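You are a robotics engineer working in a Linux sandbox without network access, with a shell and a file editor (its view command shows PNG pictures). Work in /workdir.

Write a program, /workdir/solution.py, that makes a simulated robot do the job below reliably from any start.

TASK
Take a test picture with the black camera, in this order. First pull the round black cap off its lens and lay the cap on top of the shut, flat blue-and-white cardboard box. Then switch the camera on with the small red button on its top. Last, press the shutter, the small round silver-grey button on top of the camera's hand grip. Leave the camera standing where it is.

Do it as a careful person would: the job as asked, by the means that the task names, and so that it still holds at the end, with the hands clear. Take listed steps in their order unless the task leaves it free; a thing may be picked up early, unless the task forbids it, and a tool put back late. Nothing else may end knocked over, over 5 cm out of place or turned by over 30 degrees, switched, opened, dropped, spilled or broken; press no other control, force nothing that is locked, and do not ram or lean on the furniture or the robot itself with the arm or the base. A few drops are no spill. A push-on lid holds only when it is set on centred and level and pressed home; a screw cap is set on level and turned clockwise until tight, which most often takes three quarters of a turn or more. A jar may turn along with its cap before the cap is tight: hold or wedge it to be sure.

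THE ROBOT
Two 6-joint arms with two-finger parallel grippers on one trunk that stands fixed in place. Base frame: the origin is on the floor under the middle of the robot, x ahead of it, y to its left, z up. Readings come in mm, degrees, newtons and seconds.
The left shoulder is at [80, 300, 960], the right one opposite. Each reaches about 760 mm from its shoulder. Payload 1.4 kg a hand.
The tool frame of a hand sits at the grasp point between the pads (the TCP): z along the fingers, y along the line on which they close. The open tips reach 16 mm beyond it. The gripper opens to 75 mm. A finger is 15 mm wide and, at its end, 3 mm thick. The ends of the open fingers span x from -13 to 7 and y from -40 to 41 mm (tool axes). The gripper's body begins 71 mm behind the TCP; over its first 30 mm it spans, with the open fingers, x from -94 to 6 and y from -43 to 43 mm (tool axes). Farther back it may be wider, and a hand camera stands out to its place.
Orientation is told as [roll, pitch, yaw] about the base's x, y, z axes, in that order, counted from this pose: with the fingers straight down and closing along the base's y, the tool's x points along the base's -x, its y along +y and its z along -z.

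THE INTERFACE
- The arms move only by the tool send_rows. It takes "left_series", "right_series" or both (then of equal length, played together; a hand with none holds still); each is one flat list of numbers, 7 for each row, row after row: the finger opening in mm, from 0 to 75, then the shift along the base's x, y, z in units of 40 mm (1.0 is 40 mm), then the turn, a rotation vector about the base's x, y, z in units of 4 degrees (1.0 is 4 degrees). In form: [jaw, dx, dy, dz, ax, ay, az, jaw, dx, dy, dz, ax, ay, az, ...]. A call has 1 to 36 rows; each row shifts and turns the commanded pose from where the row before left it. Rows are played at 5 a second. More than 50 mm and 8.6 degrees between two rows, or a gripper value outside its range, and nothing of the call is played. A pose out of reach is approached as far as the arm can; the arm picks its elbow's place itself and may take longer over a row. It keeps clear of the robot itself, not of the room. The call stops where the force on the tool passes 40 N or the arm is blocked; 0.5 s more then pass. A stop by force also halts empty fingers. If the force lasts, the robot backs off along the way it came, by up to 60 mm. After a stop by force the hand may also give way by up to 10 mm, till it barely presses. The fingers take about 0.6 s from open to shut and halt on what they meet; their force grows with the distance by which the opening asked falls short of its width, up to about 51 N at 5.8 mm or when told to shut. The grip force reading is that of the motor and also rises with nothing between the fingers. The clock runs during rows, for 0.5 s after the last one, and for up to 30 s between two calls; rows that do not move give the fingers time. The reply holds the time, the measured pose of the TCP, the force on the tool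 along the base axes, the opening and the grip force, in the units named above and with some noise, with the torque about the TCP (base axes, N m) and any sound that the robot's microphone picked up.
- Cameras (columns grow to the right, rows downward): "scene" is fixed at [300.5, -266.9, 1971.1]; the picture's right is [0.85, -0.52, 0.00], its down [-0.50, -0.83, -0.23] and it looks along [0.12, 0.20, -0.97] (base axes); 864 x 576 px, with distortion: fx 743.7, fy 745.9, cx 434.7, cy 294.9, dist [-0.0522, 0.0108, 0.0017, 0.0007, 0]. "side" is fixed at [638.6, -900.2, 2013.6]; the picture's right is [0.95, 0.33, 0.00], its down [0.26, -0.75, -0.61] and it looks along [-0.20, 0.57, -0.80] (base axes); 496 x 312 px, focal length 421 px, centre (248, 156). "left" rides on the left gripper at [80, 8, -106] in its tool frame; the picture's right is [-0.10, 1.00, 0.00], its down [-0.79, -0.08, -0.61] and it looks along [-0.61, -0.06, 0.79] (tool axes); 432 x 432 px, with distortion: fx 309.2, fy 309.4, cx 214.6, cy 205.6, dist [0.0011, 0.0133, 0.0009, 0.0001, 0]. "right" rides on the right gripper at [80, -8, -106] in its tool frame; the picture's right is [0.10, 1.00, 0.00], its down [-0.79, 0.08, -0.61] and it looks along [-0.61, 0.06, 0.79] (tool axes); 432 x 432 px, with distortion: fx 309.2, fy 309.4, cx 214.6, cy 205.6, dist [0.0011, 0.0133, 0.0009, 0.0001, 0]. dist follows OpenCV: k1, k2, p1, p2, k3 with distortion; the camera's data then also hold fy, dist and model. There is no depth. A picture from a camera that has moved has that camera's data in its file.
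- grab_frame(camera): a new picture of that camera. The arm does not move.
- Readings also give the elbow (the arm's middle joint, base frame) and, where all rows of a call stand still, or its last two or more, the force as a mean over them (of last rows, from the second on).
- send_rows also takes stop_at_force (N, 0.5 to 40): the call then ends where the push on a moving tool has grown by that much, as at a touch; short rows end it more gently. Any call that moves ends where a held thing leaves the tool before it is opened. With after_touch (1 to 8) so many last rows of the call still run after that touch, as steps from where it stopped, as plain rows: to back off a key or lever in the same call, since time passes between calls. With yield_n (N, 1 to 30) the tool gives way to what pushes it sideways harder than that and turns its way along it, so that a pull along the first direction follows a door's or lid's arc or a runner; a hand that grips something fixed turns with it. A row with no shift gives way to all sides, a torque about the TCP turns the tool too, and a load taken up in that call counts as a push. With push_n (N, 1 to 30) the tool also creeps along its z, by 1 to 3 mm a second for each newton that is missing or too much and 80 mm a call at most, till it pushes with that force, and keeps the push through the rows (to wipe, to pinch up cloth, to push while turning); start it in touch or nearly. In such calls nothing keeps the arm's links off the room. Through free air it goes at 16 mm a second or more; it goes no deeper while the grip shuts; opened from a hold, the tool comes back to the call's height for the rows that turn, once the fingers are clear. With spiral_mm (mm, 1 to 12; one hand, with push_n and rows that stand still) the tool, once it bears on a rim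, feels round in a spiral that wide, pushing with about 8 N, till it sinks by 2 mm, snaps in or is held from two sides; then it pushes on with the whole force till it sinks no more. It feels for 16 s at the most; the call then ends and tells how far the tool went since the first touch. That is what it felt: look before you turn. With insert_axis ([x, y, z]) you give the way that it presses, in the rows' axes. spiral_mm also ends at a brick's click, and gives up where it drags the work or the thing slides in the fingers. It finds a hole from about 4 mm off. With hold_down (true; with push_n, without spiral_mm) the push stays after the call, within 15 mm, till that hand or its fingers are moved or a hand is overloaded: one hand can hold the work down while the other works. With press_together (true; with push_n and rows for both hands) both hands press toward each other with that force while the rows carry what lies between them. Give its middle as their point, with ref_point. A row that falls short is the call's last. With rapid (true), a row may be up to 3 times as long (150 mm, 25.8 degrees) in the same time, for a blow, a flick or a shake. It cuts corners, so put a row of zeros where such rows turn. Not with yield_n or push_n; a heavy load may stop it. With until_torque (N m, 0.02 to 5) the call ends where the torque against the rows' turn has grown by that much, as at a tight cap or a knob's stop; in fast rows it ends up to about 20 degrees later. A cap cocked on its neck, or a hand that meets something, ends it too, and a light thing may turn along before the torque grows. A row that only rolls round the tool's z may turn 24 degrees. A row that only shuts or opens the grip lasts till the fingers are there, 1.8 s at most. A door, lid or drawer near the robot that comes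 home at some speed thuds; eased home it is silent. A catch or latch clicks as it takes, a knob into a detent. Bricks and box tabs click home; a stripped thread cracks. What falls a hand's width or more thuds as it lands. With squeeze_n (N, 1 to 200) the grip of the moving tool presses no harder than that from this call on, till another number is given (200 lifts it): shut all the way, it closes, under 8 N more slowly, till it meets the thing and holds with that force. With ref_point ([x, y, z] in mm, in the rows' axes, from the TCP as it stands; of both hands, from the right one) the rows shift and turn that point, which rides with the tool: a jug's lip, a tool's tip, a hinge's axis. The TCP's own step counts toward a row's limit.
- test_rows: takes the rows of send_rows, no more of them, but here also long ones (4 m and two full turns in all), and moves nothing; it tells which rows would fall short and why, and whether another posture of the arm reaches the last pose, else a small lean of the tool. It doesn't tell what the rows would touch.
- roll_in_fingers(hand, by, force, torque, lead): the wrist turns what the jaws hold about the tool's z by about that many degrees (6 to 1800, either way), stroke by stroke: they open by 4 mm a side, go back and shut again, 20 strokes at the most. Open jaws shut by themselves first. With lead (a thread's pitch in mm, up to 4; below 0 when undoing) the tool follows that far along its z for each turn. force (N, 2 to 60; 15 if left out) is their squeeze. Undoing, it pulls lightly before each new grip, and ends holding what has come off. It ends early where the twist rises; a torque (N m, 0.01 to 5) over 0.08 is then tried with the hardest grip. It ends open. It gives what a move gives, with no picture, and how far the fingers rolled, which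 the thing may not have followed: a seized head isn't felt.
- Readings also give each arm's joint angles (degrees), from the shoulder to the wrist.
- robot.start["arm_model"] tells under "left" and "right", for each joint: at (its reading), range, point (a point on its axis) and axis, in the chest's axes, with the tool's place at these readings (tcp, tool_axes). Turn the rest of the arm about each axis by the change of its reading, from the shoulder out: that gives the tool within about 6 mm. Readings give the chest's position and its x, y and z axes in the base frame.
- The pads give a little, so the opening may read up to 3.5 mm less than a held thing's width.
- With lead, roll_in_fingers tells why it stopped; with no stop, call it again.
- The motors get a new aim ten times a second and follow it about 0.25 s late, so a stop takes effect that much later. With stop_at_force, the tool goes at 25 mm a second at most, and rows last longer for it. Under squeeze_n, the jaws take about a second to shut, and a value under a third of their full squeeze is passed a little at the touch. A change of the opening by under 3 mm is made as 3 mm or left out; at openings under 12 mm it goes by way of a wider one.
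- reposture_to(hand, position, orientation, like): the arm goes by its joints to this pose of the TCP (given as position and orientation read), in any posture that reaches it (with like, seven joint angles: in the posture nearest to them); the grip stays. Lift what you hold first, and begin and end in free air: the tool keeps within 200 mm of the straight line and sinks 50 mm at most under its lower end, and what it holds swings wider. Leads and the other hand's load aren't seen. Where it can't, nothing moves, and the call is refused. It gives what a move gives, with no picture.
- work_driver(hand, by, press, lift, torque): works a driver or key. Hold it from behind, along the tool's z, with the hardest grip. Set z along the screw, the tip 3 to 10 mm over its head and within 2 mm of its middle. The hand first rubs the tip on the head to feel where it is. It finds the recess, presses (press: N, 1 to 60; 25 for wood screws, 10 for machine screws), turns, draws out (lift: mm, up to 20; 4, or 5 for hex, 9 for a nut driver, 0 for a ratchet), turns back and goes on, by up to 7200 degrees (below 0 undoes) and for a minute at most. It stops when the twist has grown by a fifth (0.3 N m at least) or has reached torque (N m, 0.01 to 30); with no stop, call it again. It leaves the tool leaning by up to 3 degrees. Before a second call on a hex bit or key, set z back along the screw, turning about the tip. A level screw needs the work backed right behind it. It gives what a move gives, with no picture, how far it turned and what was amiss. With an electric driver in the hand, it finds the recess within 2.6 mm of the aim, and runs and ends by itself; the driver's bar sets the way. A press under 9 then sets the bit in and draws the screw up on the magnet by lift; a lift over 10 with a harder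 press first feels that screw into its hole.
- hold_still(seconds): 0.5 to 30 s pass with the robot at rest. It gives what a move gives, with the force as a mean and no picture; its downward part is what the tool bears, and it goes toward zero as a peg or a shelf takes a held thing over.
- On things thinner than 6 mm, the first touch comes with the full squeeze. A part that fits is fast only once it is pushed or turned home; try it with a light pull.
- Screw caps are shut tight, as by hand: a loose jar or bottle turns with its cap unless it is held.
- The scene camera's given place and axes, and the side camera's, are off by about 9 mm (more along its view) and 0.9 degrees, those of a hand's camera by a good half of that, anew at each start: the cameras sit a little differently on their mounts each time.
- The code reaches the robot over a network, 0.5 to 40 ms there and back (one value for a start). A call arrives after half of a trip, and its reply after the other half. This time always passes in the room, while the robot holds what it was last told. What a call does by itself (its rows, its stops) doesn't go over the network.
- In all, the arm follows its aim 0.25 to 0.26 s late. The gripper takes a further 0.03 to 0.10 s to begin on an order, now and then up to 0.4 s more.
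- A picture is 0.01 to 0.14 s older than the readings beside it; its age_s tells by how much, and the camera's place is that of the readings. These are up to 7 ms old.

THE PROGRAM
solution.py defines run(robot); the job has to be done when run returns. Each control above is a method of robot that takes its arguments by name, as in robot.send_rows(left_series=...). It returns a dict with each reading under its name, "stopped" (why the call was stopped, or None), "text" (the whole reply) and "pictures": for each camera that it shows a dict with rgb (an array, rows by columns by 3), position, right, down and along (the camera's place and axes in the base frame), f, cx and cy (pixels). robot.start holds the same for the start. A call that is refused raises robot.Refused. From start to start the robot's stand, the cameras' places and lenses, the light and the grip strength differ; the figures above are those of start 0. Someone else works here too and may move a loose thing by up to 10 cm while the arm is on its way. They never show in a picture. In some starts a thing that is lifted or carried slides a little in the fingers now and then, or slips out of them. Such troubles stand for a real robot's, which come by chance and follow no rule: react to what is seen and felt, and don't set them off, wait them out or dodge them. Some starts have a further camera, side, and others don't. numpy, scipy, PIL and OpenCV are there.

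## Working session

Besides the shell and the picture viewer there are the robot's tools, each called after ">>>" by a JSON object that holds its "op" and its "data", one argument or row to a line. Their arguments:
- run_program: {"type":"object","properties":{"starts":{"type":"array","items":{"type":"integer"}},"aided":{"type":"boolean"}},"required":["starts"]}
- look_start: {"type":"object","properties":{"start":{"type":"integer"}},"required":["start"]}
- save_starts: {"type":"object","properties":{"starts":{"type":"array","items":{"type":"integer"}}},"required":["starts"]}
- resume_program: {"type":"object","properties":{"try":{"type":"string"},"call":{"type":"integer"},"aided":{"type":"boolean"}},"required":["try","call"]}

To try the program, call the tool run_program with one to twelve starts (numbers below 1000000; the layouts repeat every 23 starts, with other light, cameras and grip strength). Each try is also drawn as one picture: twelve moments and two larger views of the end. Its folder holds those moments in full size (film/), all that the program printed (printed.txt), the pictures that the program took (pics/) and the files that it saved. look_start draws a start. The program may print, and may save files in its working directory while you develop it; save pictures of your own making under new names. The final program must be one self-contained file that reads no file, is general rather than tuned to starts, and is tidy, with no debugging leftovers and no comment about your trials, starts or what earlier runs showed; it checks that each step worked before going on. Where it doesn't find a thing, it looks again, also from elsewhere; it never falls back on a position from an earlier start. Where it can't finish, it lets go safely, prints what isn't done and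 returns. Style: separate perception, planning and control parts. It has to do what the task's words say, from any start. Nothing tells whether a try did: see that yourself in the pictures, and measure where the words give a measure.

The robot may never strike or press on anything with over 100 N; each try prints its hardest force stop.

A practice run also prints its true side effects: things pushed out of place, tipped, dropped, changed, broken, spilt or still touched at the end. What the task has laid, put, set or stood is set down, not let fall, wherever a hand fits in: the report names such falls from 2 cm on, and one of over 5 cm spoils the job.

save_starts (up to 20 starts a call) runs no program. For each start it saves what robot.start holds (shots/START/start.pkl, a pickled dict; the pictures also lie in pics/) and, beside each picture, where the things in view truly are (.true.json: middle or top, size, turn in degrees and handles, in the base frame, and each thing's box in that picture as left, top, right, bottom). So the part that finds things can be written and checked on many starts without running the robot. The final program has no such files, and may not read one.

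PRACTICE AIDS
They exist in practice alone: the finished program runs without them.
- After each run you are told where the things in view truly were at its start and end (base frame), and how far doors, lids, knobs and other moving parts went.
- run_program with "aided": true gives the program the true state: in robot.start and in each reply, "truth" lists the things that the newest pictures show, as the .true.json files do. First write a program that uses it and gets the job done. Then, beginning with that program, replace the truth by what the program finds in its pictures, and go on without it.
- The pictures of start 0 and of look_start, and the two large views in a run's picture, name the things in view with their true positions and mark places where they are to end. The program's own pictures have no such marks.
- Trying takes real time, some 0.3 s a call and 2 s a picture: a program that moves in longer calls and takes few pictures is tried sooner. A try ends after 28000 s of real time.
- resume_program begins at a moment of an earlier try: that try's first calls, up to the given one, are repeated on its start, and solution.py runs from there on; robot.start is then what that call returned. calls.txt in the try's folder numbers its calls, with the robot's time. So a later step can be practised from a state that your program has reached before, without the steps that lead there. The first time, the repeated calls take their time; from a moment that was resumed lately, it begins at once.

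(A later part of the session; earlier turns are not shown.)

View /workdir/dev/z.png

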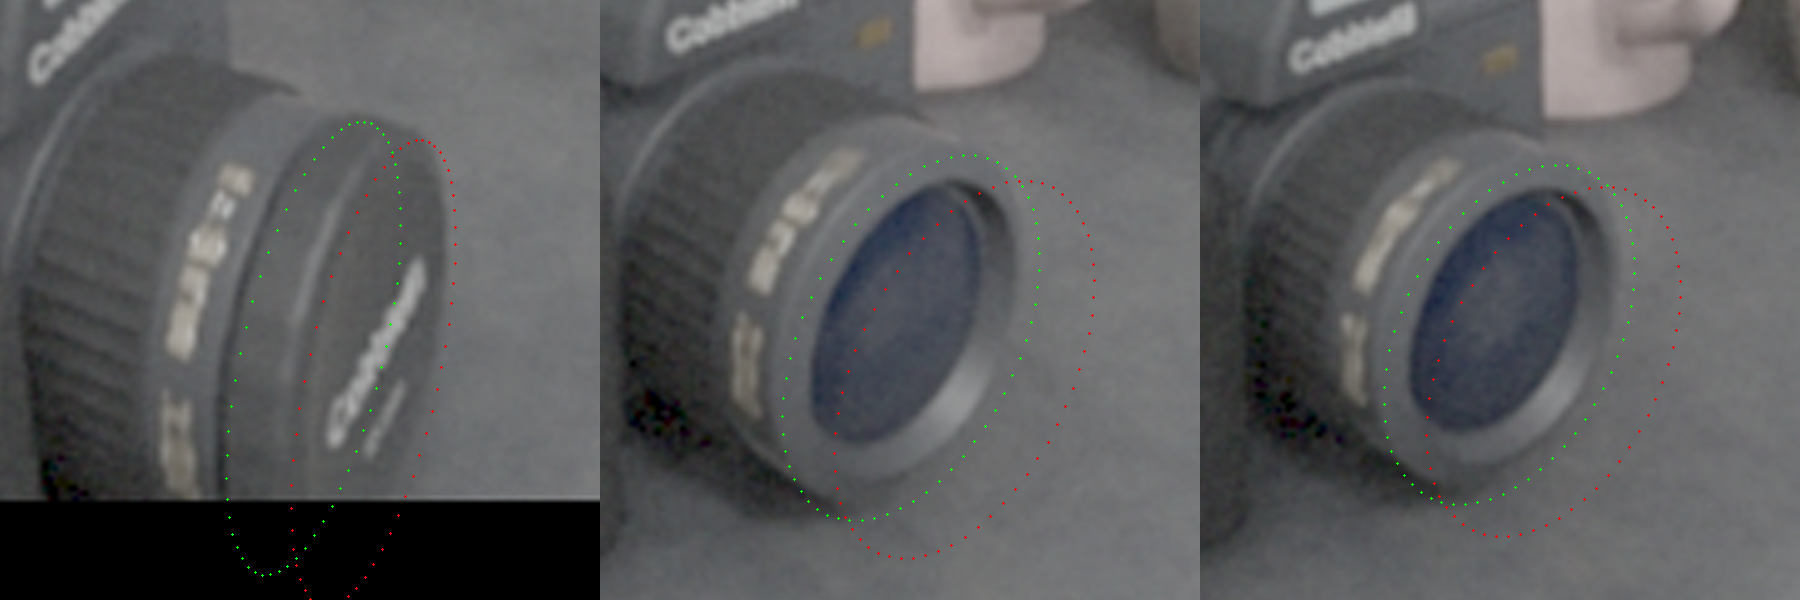

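```bash
cd /workdir/dev; ls; cat mk.sh; wc -l p_*.py; cat p_geom.py p_marks.py
```

```text
all.txt
ba.pkl
ba0.py
ba1.py
ba2.py
ba3.py
d_ctrl.py
d_fault.py
d_wrap.py
e1.py
e2.py
e3.py
e4.py
e5.py
e6.py
e7.py
e8.py
ed.py
geo.py
id.pkl
kin.py
lib0.py
m0.png
m1.png
m2.png
m3.png
mk.sh
mont.py
nt.sh
p_ctrl.py
p_ctrl_019.py
p_ctrl_old.py
p_find.py
p_find_019.py
p_fing.py
p_geom.py
p_kin.py
p_marks.py
p_marks_old.py
p_plan.py
p_plan_019.py
sm.py
t_box0.py
t_cap.py
t_ev.py
t_find.py
t_fing.py
t_fing2.py
t_hb.py
t_id.py
t_k.py
t_lens.py
t_lid.py
t_lid2.py
t_marks.py
t_mk.py
t_mk2.py
t_mo.py
t_plan.py
t_reach.py
t_sl.py
t_slide.py
t_sv.py
t_vis.py
truth.py
v1.py
v2.py
v3.py
v4.py
vp.py
z.png
zoom.py
cd /workdir/dev; cat p_geom.py p_marks.py p_fing.py p_find.py p_kin.py p_plan.py p_ctrl.py $1 > ../solution.py; python3 -m py_compile ../solution.py
  422 p_ctrl.py
  342 p_ctrl_019.py
  224 p_ctrl_old.py
  141 p_find.py
  118 p_find_019.py
   84 p_fing.py
   66 p_geom.py
   80 p_kin.py
  211 p_marks.py
  190 p_marks_old.py
   81 p_plan.py
   66 p_plan_019.py
 2025 total
import copy

import cv2
import numpy as np
from scipy.optimize import least_squares
from scipy.spatial.transform import Rotation


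class Trouble(Exception):
    """A step did not work."""


# =============================================================================
# Geometry (mm and degrees, base frame unless said otherwise)
# =============================================================================

EX, EY, EZ = np.eye(3)
FINGERS_DOWN = np.diag([-1.0, 1.0, -1.0])


def turn(vector):
    """Rotation matrix of a rotation vector."""
    return Rotation.from_rotvec(np.radians(vector)).as_matrix()


def turn_vector(matrix):
    return np.degrees(Rotation.from_matrix(matrix).as_rotvec())


def unit(vector):
    return np.asarray(vector, float) / np.linalg.norm(vector)


def tool_axes(heading, lean):
    """Fingers leaning from straight down toward the heading, closing on a level line."""
    return turn(heading * EZ) @ turn(-lean * EY) @ FINGERS_DOWN


class Pose:
    """A rigid placement: the place p and the axes R (columns) of a frame."""

    def __init__(self, p=(0, 0, 0), R=np.eye(3)):
        self.p, self.R = np.array(p, float), np.array(R, float)

    def __call__(self, points):
        return np.asarray(points, float) @ self.R.T + self.p

    def __matmul__(self, other):
        return Pose(self(other.p), self.R @ other.R)

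    def inverse(self):
        return Pose(-self.R.T @ self.p, self.R.T)

    def moved(self, shift=(0, 0, 0), rotation=(0, 0, 0)):
        """Shifted and turned about its own origin, along the outer frame's axes."""
        return Pose(self.p + shift, turn(rotation) @ self.R)

    def offset_to(self, other):
        """The shift and the rotation vector that lead to the other pose."""
        return other.p - self.p, turn_vector(other.R @ self.R.T)

    @property
    def heading(self):
        return np.degrees(np.arctan2(self.R[1, 0], self.R[0, 0]))


class View:
    """One picture with its camera model."""

    def __init__(self, picture, mount_fix=Pose()):
        axes = np.column_stack([picture[k] for k in ("right", "down", "along")])
        self.pose = Pose(picture["position"], Rotation.from_matrix(axes).as_matrix()) @ mount_fix
        self.focal = np.array([picture["f"], picture.get("fy", picture["f"])], float)
        self.centre = np.array([picture["cx"], picture["cy"]], float)
        self.dist = np.array(picture.get("dist", np.zeros(5)), float)
        self.rgb = np.asarray(picture["rgb"], np.float32)
        self.size = np.array(self.rgb.shape[1::-1])
        self.grey = self.rgb.mean(axis=2)
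        self.warm = self.rgb[..., 0] - self.rgb[..., 2]
        self.clear = np.ones_like(self.grey)

    def cover(self, points):
        """Marks what lies behind these points, taken as one lump, as hidden."""
        outline = cv2.convexHull(self.project(points).round().astype(np.int32))
        cv2.fillConvexPoly(self.clear, outline, 0)
        cv2.polylines(self.clear, [outline], True, 0, 24)
        return self

    def project(self, points):
        local = self.pose.inverse()(points)
        depth = np.maximum(local[..., 2], 1.0)
        x, y = np.clip(local[..., 0] / depth, -2, 2), np.clip(local[..., 1] / depth, -2, 2)
        k1, k2, p1, p2, k3 = self.dist
        r2 = x * x + y * y
        radial = 1 + r2 * (k1 + r2 * (k2 + r2 * k3))
        bent = np.stack([x * radial + 2 * p1 * x * y + p2 * (r2 + 2 * x * x),
                         y * radial + p1 * (r2 + 2 * y * y) + 2 * p2 * x * y], axis=-1)
        return bent * self.focal + self.centre

    def on_level(self, pixel, height):
        """The point at that height which the pixel looks at."""
        matrix = np.array([[self.focal[0], 0, self.centre[0]], [0, self.focal[1], self.centre[1]], [0, 0, 1]])
        x, y = cv2.undistortPoints(np.array(pixel, float).reshape(1, 1, 2), matrix, self.dist).ravel()
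        ray = self.pose.R @ [x, y, 1.0]
        return self.pose.p + ray * (height - self.pose.p[2]) / ray[2]

    def holds(self, pixels, margin=0):
        return np.all((pixels >= margin) & (pixels <= self.size - 1 - margin), axis=-1)


def sample(image, pixels):
    """Bilinear values of an image at a 2-D array of pixel positions."""
    pixels = pixels.astype(np.float32)
    return cv2.remap(image, pixels[..., 0], pixels[..., 1], cv2.INTER_LINEAR, borderMode=cv2.BORDER_REPLICATE)


def blurred(image, sigma):
    return cv2.GaussianBlur(image, (0, 0), sigma)


def correlation(image, pattern, weight, grain):
    """Weighted normalised correlation of a pattern at each place where it fits into the image."""
    weight = (weight / weight.sum()).astype(np.float32)
    pattern = pattern - (pattern * weight).sum()
    pattern = (pattern * weight / np.sqrt((pattern ** 2 * weight).sum() + 1e-9)).astype(np.float32)
    image = (image - image.mean()).astype(np.float32)
    mean = cv2.matchTemplate(image, weight, cv2.TM_CCORR)
    variance = np.maximum(cv2.matchTemplate(image * image, weight, cv2.TM_CCORR) - mean ** 2, 0)
    return cv2.matchTemplate(image, pattern, cv2.TM_CCORR) / np.sqrt(variance + grain ** 2)


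def peak(scores):
    """The best score of a square map and its place from the map's middle, to a fraction of a cell."""
    row, col = np.unravel_index(np.argmax(scores), scores.shape)
    place = np.array([col, row], float) - len(scores) // 2
    if 0 < row < len(scores) - 1 and 0 < col < len(scores) - 1:
        for axis, (a, b, c) in enumerate((scores[row, col - 1:col + 2], scores[row - 1:row + 2, col])):
            place[axis] += 0.5 * (a - c) / min(a - 2 * b + c, -1e-9)
        return scores[row, col], place
    return 0.0, place


def brand_drawing():
    """The maker's name, light on dark, as printed on the cap and on the camera's prism."""
    image = np.zeros((120, 640), np.uint8)
    for x, y, rx, ry, start, end in [(56, 62, 44, 46, 40, 320), (157, 76, 31, 32, 0, 360), (251, 76, 29, 32, 0, 360),
                                     (343, 76, 29, 32, 0, 360), (470, 76, 30, 32, 40, 360)]:
        cv2.ellipse(image, (x, y), (rx, ry), 0, start, end, 1, 23)
    for x in (222, 313, 405, 538, 583, 626):
        image[:, x - 12:x + 12] = 1
    image[66:82, 440:505] = image[32:50, 514:566] = image[:18, 538:566] = 1
    image[20:32, 570:596] = 0
    return image.astype(np.float32)


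class Mark:
    """A light or warm-coloured figure on a dark thing, given in that thing's frame.

    A raised one (a button) has a wall of some height under its face, with the given shade.
    """

    RESOLUTION = 8

    def __init__(self, name, centre, facing, size, figure=None, border=2.0, tint="grey", spread=1.0, wall=0.0, shade=1.0):
        self.name, self.centre, self.tint, self.spread = name, np.array(centre, float), tint, spread
        self.facing = np.array(facing, float)
        self.layers = [(depth, shade if depth else 1.0) for depth in np.linspace(0, wall, 1 + int(np.ceil(wall)))]
        across, down = -EY, np.cross(-EY, self.facing)
        width, height = (np.array(size) * self.RESOLUTION).round().astype(int)
        figure = np.ones((2, 2), np.float32) if figure is None else figure
        figure = cv2.resize(figure, (width, height), interpolation=cv2.INTER_AREA)
        pad = round(border * self.RESOLUTION)
        self.figure = np.pad(figure, pad)
        self.weight = (cv2.distanceTransform((self.figure < 0.5).astype(np.uint8), cv2.DIST_L2, 5) <= pad).astype(np.float32)
        half = np.array(self.figure.shape[::-1]) / 2 / self.RESOLUTION
        self.corners = np.array([self.centre + a * half[0] * across + b * half[1] * down
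                                 for a, b in ((-1, -1), (1, -1), (1, 1), (-1, 1))])

    def in_sight(self, view, pose):
        facing = unit(view.pose.p - pose(self.centre)) @ (pose.R @ self.facing)
        return facing > 0.12 and view.holds(view.project(pose(self.corners))).all()

    def scores(self, view, pose, reach, softness):
        """How well the picture shows the mark at each shift of up to reach pixels from its expected place."""
        corners = np.array([view.project(pose(self.corners - depth * self.facing)) for depth, _ in self.layers])
        low = np.floor(corners.min(axis=(0, 1))).astype(int) - 2
        size = np.ceil(corners.max(axis=(0, 1))).astype(int) + 3 - low
        rows, cols = self.figure.shape
        source = np.float32([[0, 0], [cols, 0], [cols, rows], [0, rows]]) - 0.5
        pattern = weight = np.float32(0)
        for layer, (_, shade) in zip(corners, self.layers):
            warp = cv2.getPerspectiveTransform(source, np.float32((layer - low + 0.5) * 4 - 0.5))
            pattern = np.maximum(pattern, shade * cv2.warpPerspective(self.figure, warp, tuple(size * 4)))
            weight = np.maximum(weight, cv2.warpPerspective(self.weight, warp, tuple(size * 4)))
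        pattern, weight = (cv2.resize(image, tuple(size), interpolation=cv2.INTER_AREA) for image in (pattern, weight))
        grid = np.stack(np.meshgrid(*(np.arange(a - reach, a + n + reach) for a, n in zip(low, size))), axis=-1)
        image = blurred(sample(getattr(view, self.tint), grid), softness)
        return correlation(image, blurred(pattern, np.hypot(softness, 0.7)), weight, 2.0)


def brand_marks(name, centre, size):
    """The maker's name as two marks, its first and its second half."""
    marks = []
    for part, first, last in (("left", 0, 297), ("right", 297, 640)):
        middle = np.array(centre) - EY * size[0] * ((first + last) / 1280 - 0.5)
        mark = Mark(f"{name} {part}", middle, -EX, (size[0] * (last - first) / 640, size[1]),
                    brand_drawing()[:, first:last], spread=0.6)
        pad = 2 * Mark.RESOLUTION
        mark.weight[:, slice(-pad, None) if first == 0 else slice(pad)] = 0
        marks.append(mark)
    return marks


DISC = cv2.circle(np.zeros((201, 201), np.float32), (100, 100), 100, 1, -1)

POWER_BUTTON = np.array([61.9, 54.1, 39.0])
SHUTTER_BUTTON = np.array([39.1, 54.2, 39.1])
MODE_DIAL = np.array([76.6, -42.2, 45.8])
CAP_MARKS = brand_marks("cap", (-4.4, 0.17, 2.13), (32.9, 6.2)) + [Mark("size", (-4.6, -0.1, -10.1), -EX, (13.9, 3.0))]
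BODY_MARKS = brand_marks("prism", (40.9, 0, 41.1), (29.0, 5.5)) + [
    Mark("flash", (41.4, -0.1, 51.4), -EX, (18.0, 6.8), spread=0.6),
    Mark("label", (51.3, -48.2, -23.5), -EX, (18.0, 3.3), tint="warm"),
    Mark("lamp", (52.2, -49.6, 17.6), -EX, (9.0, 4.0), tint="warm"),
    Mark("word", (67.0, 37.9, 35.9), EZ, (12.0, 2.4), spread=1.5),
    Mark("power", POWER_BUTTON, EZ, (11.0, 11.0), DISC, border=4, tint="warm", wall=3.0, shade=0.7),
    Mark("shutter", SHUTTER_BUTTON, EZ, (13.0, 13.0), DISC, border=3, spread=2.0, wall=1.0, shade=0.5),
    Mark("dial", MODE_DIAL, EZ, (22.0, 22.0), DISC, border=3, spread=3.0, wall=6.0, shade=0.3)]


def solve_pose(view, guess, found, leeway):
    """The pose near the guess that puts the found marks at their pixels, and each mark's miss."""
    points = np.array([mark.centre for mark, _, _ in found])
    pixels = np.array([pixel for _, pixel, _ in found])
    spread = np.array([0.4 * mark.spread / score ** 2 for mark, _, score in found])[:, None]

    def misses(x):
        return view.project(guess.moved(x[:3], x[3:])(points)) - pixels

    def cost(x):
        scaled = misses(x) / spread
        return np.r_[(scaled / (1 + (scaled ** 2).sum(axis=1, keepdims=True) / 4) ** 0.3).ravel(), x / leeway]

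    x = least_squares(cost, np.zeros(6)).x
    return guess.moved(x[:3], x[3:]), np.linalg.norm(misses(x), axis=1)


def fit_marks(view, guess, marks, reach, leeway=(30, 30, 30, 6, 6, 10)):
    """Pose of a marked thing that is within reach pixels of the guess, and the marks that bear it out."""
    best, pose = -np.inf, guess
    sight = guess.p - view.pose.p
    for roll, scale in [(r, s) for r in (-5, 0, 5) for s in (0.88, 1.0, 1.13)]:
        trial = guess.moved(sight * (scale - 1), unit(sight) * roll)
        maps = [mark.scores(view, trial, reach, 1.2) for mark in marks if mark.in_sight(view, trial)]
        if maps:
            score, shift = peak(sum(blurred(cv2.dilate(np.maximum(m, 0) ** 3, np.ones((5, 5))), 1.5) for m in maps))
            if score > best:
                swing = np.degrees(np.array([-shift[1], shift[0], 0]) / view.focal[0])
                best, pose = score, Pose(view.pose.p + turn(view.pose.R @ swing) @ (trial.p - view.pose.p), trial.R)
    found = []
    for near, softness in ((12, 1.0), (6, 0.8), (3, 0.6), (3, 0.6)):
        found = []
        for mark in marks:
            if mark.in_sight(view, pose):
                score, shift = peak(mark.scores(view, pose, near, softness))
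                if score > 0.62:
                    found.append((mark, view.project(pose(mark.centre)) + shift, score))
        if len(found) < 2:
            return guess, []
        pose, miss = solve_pose(view, Pose(pose.p, guess.R), found, np.array(leeway, float))
    return pose, [item for item, m in zip(found, miss) if m < 2.0]


def convincing(found):
    """Whether the marks of a fit are so many and so clear that they are no chance likeness."""
    return sum(score ** 2 for _, _, score in found) > 2.0
```

```bash
cd /workdir/dev; cat p_fing.py p_find.py
```

```text
# Outline of the finger on the tool's +y side as its hand camera sees it: up the inner face, over the tip, down the back.
FINGER_OUTLINE = np.array([[-37.4, 1.1, -21.0], [-7.2, 0.0, 14.4], [4.7, 0.2, 15.8],
                           [5.8, 2.6, 15.3], [5.7, 7.5, -12.0], [5.8, 24.3, -52.5]])
FINGER_POINTS_PER_EDGE = (14, 5, 2, 8, 14)


def finger_edges(gap):
    """Points along both fingers' outlines in the tool frame, and for each a neighbour further along."""
    points, further = [], []
    for start, end, count in zip(FINGER_OUTLINE, FINGER_OUTLINE[1:], FINGER_POINTS_PER_EDGE):
        points.append(start + np.outer((np.arange(count) + 0.5) / count, end - start))
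        further.append(points[-1] + 0.1 * unit(end - start))
    points, further = (np.vstack(part) + EY * gap / 2 for part in (points, further))
    mirror = np.array([1, -1, 1])
    return np.vstack([points, further * mirror]), np.vstack([further, points * mirror])


def edge_profiles(view, points, further, reach):
    """Pixels and normals of outline points, and the rise in brightness across the outline within reach pixels."""
    pixels = view.project(points)
    along = view.project(further) - pixels
    normals = np.stack([along[:, 1], -along[:, 0]], axis=1) / np.linalg.norm(along, axis=1, keepdims=True)
    steps = np.arange(-reach - 0.5, reach + 1, 0.5)
    values = sample(blurred(view.grey, 0.8), pixels[:, None] + normals[:, None] * steps[:, None])
    return pixels, normals, values[:, 2:] - values[:, :-2]


def strongest_edges(rise):
    """For each profile, how high its strongest edge is and how many pixels off the middle."""
    best = np.clip(rise.argmax(axis=1), 1, rise.shape[1] - 2)
    a, b, c = (rise[np.arange(len(rise)), best + k] for k in (-1, 0, 1))
    offset = best + np.clip(0.5 * (a - c) / np.minimum(a - 2 * b + c, -1e-6), -1, 1) - rise.shape[1] // 2
    return b, offset / 2


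def fit_fingers(shots):
    """Where the tool truly is in its hand camera's frame, from (view, tool pose as read, gap) of a few pictures.

    Returns the correction for the camera's given pose and the share of the outline that was seen at its place.
    """
    def outlines(x):
        for view, tool, gap in shots:
            seen = tool @ Pose(x[:3], turn(x[3:]))
            yield (view, *map(seen, finger_edges(gap)))

    x = np.zeros(6)
    for span, step, softness in ((12, 2, 3.0), (3, 1, 1.5)):
        line = np.arange(-span, span + 1, step)
        shifts = x[:3] + np.stack(np.meshgrid(line, line, line), axis=-1).reshape(-1, 3)
        total = 0
        for (view, points, further), (_, tool, _) in zip(outlines(np.zeros(6)), shots):
            _, normals, _ = edge_profiles(view, points, further, 1)
            pixels = view.project(points + (shifts @ tool.R.T)[:, None])
            image = blurred(np.log(view.grey + 20), softness)
            rise = sample(image, pixels + softness * normals) - sample(image, pixels - softness * normals)
            total = total + np.tanh(2 * rise).sum(axis=1)
        x[:3] = shifts[np.argmax(total)]
    for reach in (5, 3, 2):
        edges = []
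        for view, points, further in outlines(x):
            pixels, normals, rise = edge_profiles(view, points, further, reach)
            height, offset = strongest_edges(rise)
            edges.append((pixels + normals * offset[:, None], normals, np.clip(height / 10, 0, 1) * view.holds(pixels, 4)))

        def misses(x):
            return np.concatenate([((view.project(points) - pixels) * normals).sum(axis=1)
                                   for (view, points, _), (pixels, normals, _) in zip(outlines(x), edges)])

        weights = np.concatenate([weight for _, _, weight in edges])

        def cost(x):
            miss = misses(x) / 0.5
            return np.r_[weights * miss / (1 + miss ** 2) ** 0.35, x[:3] / 6, x[3:] / 0.4]

        x = least_squares(cost, x).x
    view, tool, _ = shots[0]
    mount = tool.inverse() @ view.pose
    fix = mount.inverse() @ Pose(x[:3], turn(x[3:])).inverse() @ mount
    return fix, np.mean((np.abs(misses(x)) < 1) & (weights > 0.5))


def gripper_outline(gap):
    """Points of the tool frame that enclose what the gripper hides from its hand camera."""
    return np.vstack([finger_edges(gap)[0], [[x, y, -52] for x in (6, -94) for y in (-110, 110)]])


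COUNTER_HEIGHT = 900.0
LENS_HEIGHT = 37.0
CAP_RADIUS, CAP_THICKNESS = 29.5, 9.0
LID_HEIGHT = 40.0
LID_HALF = np.array([88.0, 102.0])
CAP_RIM = np.array([[x, CAP_RADIUS * np.cos(a), CAP_RADIUS * np.sin(a)]
                    for x in (-CAP_THICKNESS / 2, CAP_THICKNESS / 2) for a in np.radians(np.arange(0, 360, 20))])
WORK_MIDDLE, WORK_HALF = np.array([530.0, 0.0, 0.0]), (330, 800)


class Overhead:
    """A picture redrawn as from straight above a level frame; rows run along its x and columns along its y."""

    def __init__(self, view, frame, half, step):
        self.frame, self.step = frame, step
        self.points = frame(level_grid(half, step))
        pixels = view.project(self.points)
        self.seen = view.holds(pixels) & (sample(view.clear, pixels) > 0.99)
        coarseness = step * view.focal[0] / np.linalg.norm(view.pose.p - frame.p)
        self.rgb = sample(blurred(view.rgb, max(0.3, 0.4 * coarseness)), pixels) + 8
        total = self.rgb.sum(axis=2)
        self.light = np.log(total)
        self.red = (2 * self.rgb[..., 0] - self.rgb[..., 1] - self.rgb[..., 2]) / total
        self.blue = 3 * (self.rgb[..., 2] - self.rgb[..., 0]) / total

    def share(self, weight, image=1.0, pattern=1.0):
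        """For each cell, the weighted sum of image times pattern over what is seen around it; all weights add to 1."""
        kernel = np.float32(pattern * weight / weight.sum())
        return cv2.filter2D(np.float32(image * self.seen), -1, kernel, borderType=cv2.BORDER_CONSTANT)

    def match(self, image, pattern, weight, grain):
        """For each cell, the normalised correlation of the pattern with what is seen of the image around it."""
        seen = np.maximum(self.share(weight), 1e-3)
        a, b, aa, bb, ab = (self.share(weight, *pair) / seen for pair in
                            ((image, 1), (1, pattern), (image ** 2, 1), (1, pattern ** 2), (image, pattern)))
        return (ab - a * b) / np.sqrt((np.maximum(aa - a * a, 0) + grain ** 2) * (np.maximum(bb - b * b, 0) + 0.005))

    def peaks(self, scores, count, apart):
        """The highest scores that lie at least that far apart, with their places."""
        width = 2 * round(apart / self.step) + 1
        tops = scores == cv2.dilate(scores, np.ones((width, width)))
        order = np.argsort(-scores[tops])[:count]
        return list(zip(scores[tops][order], self.points[tops][order]))


def level_grid(half, step):
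    rows, cols = (np.arange(-(h // step), h // step + 1) * step for h in half)
    return np.stack(np.meshgrid(rows, cols, [0.0], indexing="ij"), axis=-1)[:, :, 0]


def spot_camera(view):
    """Rough pose of the camera, from its red button and the two light discs that go with it; None if unseen."""
    height = COUNTER_HEIGHT + LENS_HEIGHT + POWER_BUTTON[2]
    top = Overhead(view, Pose(WORK_MIDDLE + height * EZ), WORK_HALF, 1.5)
    discs = [mark for mark in BODY_MARKS if mark.name in ("power", "shutter", "dial")]

    def rated(pose):
        if not all(mark.in_sight(view, pose) for mark in discs):
            return 0.0
        reach = max(1, round(3 * view.focal[0] / np.linalg.norm(view.pose.p - pose.p)))
        return np.mean([mark.scores(view, pose, reach, 0.7).max() for mark in discs])

    def about(button, headings):
        return [Pose(button - turn(h * EZ) @ POWER_BUTTON, turn(h * EZ)) for h in headings]

    poses = [max(about(button, range(-180, 180, 6)), key=rated)
             for redness, button in top.peaks((blurred(top.red, 2) - blurred(top.red, 7)) * top.seen, 4, 15) if redness > 0.06]
    best = max(poses, key=rated, default=None)
    if best is None or rated(best) < 0.72:
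        return None
    return best


def lid_drawing(points):
    """Brightness and blueness of the box's lid and of the dark counter around it, at points of the lid's frame."""
    x, y = points[..., 0], points[..., 1]
    lid = (np.abs(x) < LID_HALF[0]) & (np.abs(y) < LID_HALF[1])
    icon = ((np.abs(x + 1) < 29) & (np.abs(y - 70) < 23)) | ((np.abs(x - 37) < 9) & (np.abs(y - 70) < 8))
    band, name = lid & (y > 35) & ~icon, (np.abs(x + 1) < 7) & (np.abs(y + 45) < 40)
    light = np.select([icon, band, name, lid], [-0.2, 0.7, 0.8, 1.1], 0.0)
    return blurred(light.astype(np.float32), 0.8), blurred((band + 0.3 * name).astype(np.float32), 0.8)


def spot_box(view, near=None):
    """Pose of the middle of the box's lid, from its blue band and white field; None if unseen."""
    def search(middle, half, step, headings):
        top, found = Overhead(view, Pose(middle), half, step), []
        for heading in headings:
            points = level_grid((150, 150), step) @ turn(heading * EZ)
            weight = np.all(np.abs(points[..., :2]) < LID_HALF + 12, axis=-1)
            light, blue = lid_drawing(points)
            scores = (top.match(top.light, light, weight, 0.1) + top.match(top.blue, blue, weight, 0.05)) / 2
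            scores *= np.minimum(top.share(weight) / (0.9 if near is None else 0.25), 1)
            found += [(score, Pose(place, turn(heading * EZ))) for score, place in top.peaks(scores, 1, 30)]
        return max(found, key=lambda item: item[0])

    if near is None:
        _, lid = search(WORK_MIDDLE + (COUNTER_HEIGHT + LID_HEIGHT) * EZ, WORK_HALF, 8.0, range(-180, 180, 10))
    else:
        _, lid = search(near.p, (260, 260), 6.0, near.heading + np.arange(-30, 31, 6))
    score, lid = search(lid.p, (150, 150), 3.0, lid.heading + np.arange(-8, 9, 2))
    return lid if score > 0.6 else None


def dark_discs(view, middle, half, count):
    """Scores and places of what looks most like the cap lying flat, in a level area around the middle."""
    top = Overhead(view, Pose(middle), half, 2.0)
    sight = middle - view.pose.p
    slant = sight * [1, 1, 0] / sight[2] * CAP_THICKNESS / 2
    points = level_grid((54, 54), top.step)
    radius = np.min([np.linalg.norm(points + k * slant, axis=-1) for k in (-1, 0, 1)], axis=0)
    scores = top.match(top.light, blurred(np.float32(radius > CAP_RADIUS), 0.8), radius < 40, 0.1)
    return top.peaks(scores * (top.share(radius < 40) > 0.6), count, 25)


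def spot_new_disc(view, earlier):
    """Where a dark disc of the cap's size has turned up since an earlier picture of that fixed camera; None if nowhere."""
    change = copy.copy(view)
    change.rgb = 100 * (view.rgb + 8) / (earlier.rgb + 8)
    for score, place in dark_discs(change, WORK_MIDDLE + (COUNTER_HEIGHT + CAP_THICKNESS / 2) * EZ, WORK_HALF, 3):
        if score > 0.72 and dark_discs(view, place, (60, 60), 1)[0][0] > 0.65:
            return place
    return None


def spot_cap(view, near, rises):
    """The middle of the cap that lies flat near that place, its height told by its size; None if unseen."""
    pixel = view.project(near)
    found = [dark_discs(view, view.on_level(pixel, near[2] + rise), (90, 90), 1)[0] for rise in rises]
    score, place = max(found, key=lambda item: item[0])
    return place if score > 0.75 else None


def lies_on_lid(view, lid, place):
    """Whether the cap lies near that place, with all of it inside the lid's edges."""
    middle = np.array([*place[:2], lid.p[2] + CAP_THICKNESS / 2])
    return any(score > 0.7 and np.linalg.norm(spot - middle) < 30
               and np.all(np.abs(lid.inverse()(spot)[:2]) < LID_HALF - CAP_RADIUS)
               for score, spot in dark_discs(view, middle, (80, 80), 2))
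```

```bash
cd /workdir/dev; cat p_kin.py p_plan.py
```

```text
# =============================================================================
# Planning
# =============================================================================

class Kinematics:
    """An arm's joints as the robot describes them, for telling what is within reach and how the arm gives."""

    STIFFNESS = np.array([80, 80, 80, 10, 10, 10])  # N m per radian
    LIFT_AND_WRIST, WRIST_YAW = [1, 3, 4], [4]  # joints for fine shifts
    ELBOW_LEAST = 22.0

    def __init__(self, start, hand):
        model = start["arm_model"][hand]
        chest = Pose(start["chest position"], np.array(start["chest axes"]).T)
        self.used = [i for i, (low, high) in enumerate(model["range"]) if high > low]
        self.home, self.limits = np.array(model["at"])[self.used], np.array(model["range"])[self.used]
        self.points = chest(np.array(model["point"])[self.used])
        self.axes = np.array([chest.R @ unit(model["axis"][i]) for i in self.used])
        self.tool = chest @ Pose(model["tcp"], Rotation.from_matrix(np.array(model["tool_axes"]).T).as_matrix())

    def forward(self, joints):
        """The tool's pose and its change per degree of each joint."""
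        link, points, axes = Pose(), [], []
        for point, axis, R in zip(self.points, self.axes, turn(self.axes * (joints - self.home)[:, None])):
            points.append(link(point))
            axes.append(link.R @ axis)
            link = link @ Pose(point - R @ point, R)
        tool = link @ self.tool
        return tool, np.hstack([np.radians(np.cross(axes, tool.p - np.array(points))), axes]).T

    def solve(self, goal, joints=None, margin=3.0):
        """Joint angles near the given ones that reach the goal with the margin to spare, or None."""
        joints = self.home if joints is None else joints
        low, high = self.limits[:, 0] + margin, self.limits[:, 1] - margin
        low[2] = max(low[2], self.ELBOW_LEAST)
        scale = np.array([1, 1, 1, 3, 3, 3])
        for _ in range(25):
            tool, jacobian = self.forward(joints)
            miss = np.concatenate(tool.offset_to(goal)) * scale
            if np.linalg.norm(miss) < 0.3 and np.all((low <= joints) & (joints <= high)):
                return joints
            jacobian = jacobian * scale[:, None]
            step = np.linalg.solve(jacobian.T @ jacobian + 0.02 * np.eye(len(joints)), jacobian.T @ miss)
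            joints, before = np.clip(joints + step * min(1, 35 / (np.abs(step).max() + 1e-9)), low, high), joints
            if np.abs(joints - before).max() < 0.01:
                break
        return None

    def outward(self, place):
        """The level direction from the shoulder to the place, and its heading."""
        direction = unit((place - self.points[0]) * [1, 1, 0])
        return direction, np.degrees(np.arctan2(direction[1], direction[0]))

    def reaches(self, *goals):
        return all(self.solve(goal) is not None for goal in goals)

    def sweep(self, start, goal, count=10):
        """Poses on the way from one pose to another when all joints turn evenly."""
        first, last = self.solve(start, margin=0), self.solve(goal, margin=0)
        if first is None or last is None:
            return [goal]
        return [self.forward(first + (last - first) * k / count)[0] for k in range(1, count)] + [goal]

    def tip_jacobian(self, joints):
        """The fingertip's shift per degree of each joint."""
        tool, jacobian = self.forward(joints)
        return jacobian[:3] + np.radians(np.cross(jacobian[3:].T, tool.R @ FINGERTIP)).T

    def nudged(self, joints, shift, which=LIFT_AND_WRIST):
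        """Joint angles that shift the fingertip a little with few joints, so that little friction comes into play."""
        change = np.zeros(len(joints))
        change[which] = np.linalg.lstsq(self.tip_jacobian(joints)[:, which], shift, rcond=0.02)[0]
        return joints + change

    def pressing(self, joints, force):
        """Where the soft arm has to aim so that it stays at these joints with its fingertip bearing down that hard."""
        torques = np.degrees(self.tip_jacobian(joints)).T @ (-force * EZ) / 1000
        return self.forward(joints + np.degrees(torques / self.STIFFNESS))[0]


FINGERTIP = np.array([6.5, 0.0, 16.0])  # the corner of the shut fingers that touches first when they lean forward
PAD_CORNER = np.array([-7.0, 0.0, 15.5])  # the corner of the pads that reaches furthest onto the cap
SIDE = {"left": 1, "right": -1}
TRAVEL_HEIGHT = 1090.0  # a held cap clears tall mugs
CAP_HOVER = 30.0  # of the cap over the lid, before it is lowered
CAP_HEADINGS = np.arange(-120, -50, 8)  # of the cap as it is set down, from the arm's direction


def tool_at(place, point, heading, lean):
    """The tool's pose that has one of its points at the place."""
    axes = tool_axes(heading, lean)
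    return Pose(place - axes @ point, axes)


# Poses and places in the camera's frame. Leaning no further than this, the hand camera stays above the counter.
CAP_GRASP = tool_at(np.array([0.3, 0.0, 0.0]), PAD_CORNER, 0, 60)
BEFORE_LENS = [tool_at(np.array([-70, -60, 85]), PAD_CORNER, 0, 52), CAP_GRASP.moved((-60, 0, 15))]
GRIP_DEPTHS = (-1.2, 3.4)  # of the pads' corner: any deeper, they would clamp the lens as well
PRISM_TOP = np.array([66.0, 0.0, 58.0])
HOVER = 7.0  # of the fingertip over a place, before it comes down


def raised(hand):
    return Pose([290, SIDE[hand] * 300, 1000], tool_axes(0, 0))


def lookout(hand):
    return Pose([330, SIDE[hand] * 250, TRAVEL_HEIGHT], tool_axes(0, 45))


def surveys(hand):
    """Poses from which the hand camera looks down on the counter."""
    return [Pose([340, SIDE[hand] * y, TRAVEL_HEIGHT], tool_axes(0, 25)) for y in (60, 430)]


def above(kinematics, place):
    """An easy pose at travel height from which to come down to the place."""
    outward, heading = kinematics.outward(place)
    return Pose([*(place - 40 * outward)[:2], TRAVEL_HEIGHT], tool_axes(heading - 10, 45))


def plan_touch(kinematics, camera, place, headings):
    """The steepest pose, in the camera's frame, in which the fingertip can come down on a place of the camera."""
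    spare = 20 * kinematics.outward(camera.p)[0] + 30 * EZ
    for lean in (38, 44, 50, 56):
        for heading in headings:
            touch = tool_at(place, FINGERTIP, heading, lean)
            if kinematics.reaches(camera @ touch, (camera @ touch).moved(spare)):
                return touch
    raise Trouble("the camera is out of reach")


def lying_cap(place, heading):
    return Pose(place, turn(heading * EZ) @ turn(90 * EY))


def plan_set_down(kinematics, lid, cap_in_tool):
    """The tool's pose that has the held cap lying well inside the lid, as flat as the arm's reach allows."""
    outward, bearing = kinematics.outward(lid.p)
    spots = lid(level_grid(LID_HALF - CAP_RADIUS - 20, 12.0).reshape(-1, 3))
    spots = sorted(spots, key=lambda spot: np.linalg.norm(spot - lid.p + 25 * outward))
    for tilt in (0, 15, 30):
        rise = (CAP_THICKNESS / 2 + CAP_RADIUS * np.sin(np.radians(tilt))) * EZ
        for spot in spots[:20]:
            for heading in bearing + CAP_HEADINGS:
                tool = lying_cap(spot, heading).moved(rise, tilt * np.cross(outward, EZ)) @ cap_in_tool.inverse()
                if kinematics.reaches(tool.moved(CAP_HOVER * EZ), tool.moved(-15 * EZ)):
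                    return tool
    raise Trouble("the box is out of reach")


def plan_pick(kinematics, place):
    """The tool's pose that takes a lying cap by its rim, coming from the counter's front, and the cap's pose in the tool."""
    bearing = kinematics.outward(place)[1]
    for heading in (0, bearing / 2, bearing):
        tool = tool_at(place - CAP_THICKNESS / 2 * EZ, FINGERTIP, heading, 30)
        if kinematics.reaches(tool, tool.moved(60 * EZ)):
            return tool, tool.inverse() @ lying_cap(place, heading + CAP_HEADINGS[0])
    raise Trouble("the cap is out of reach")
```

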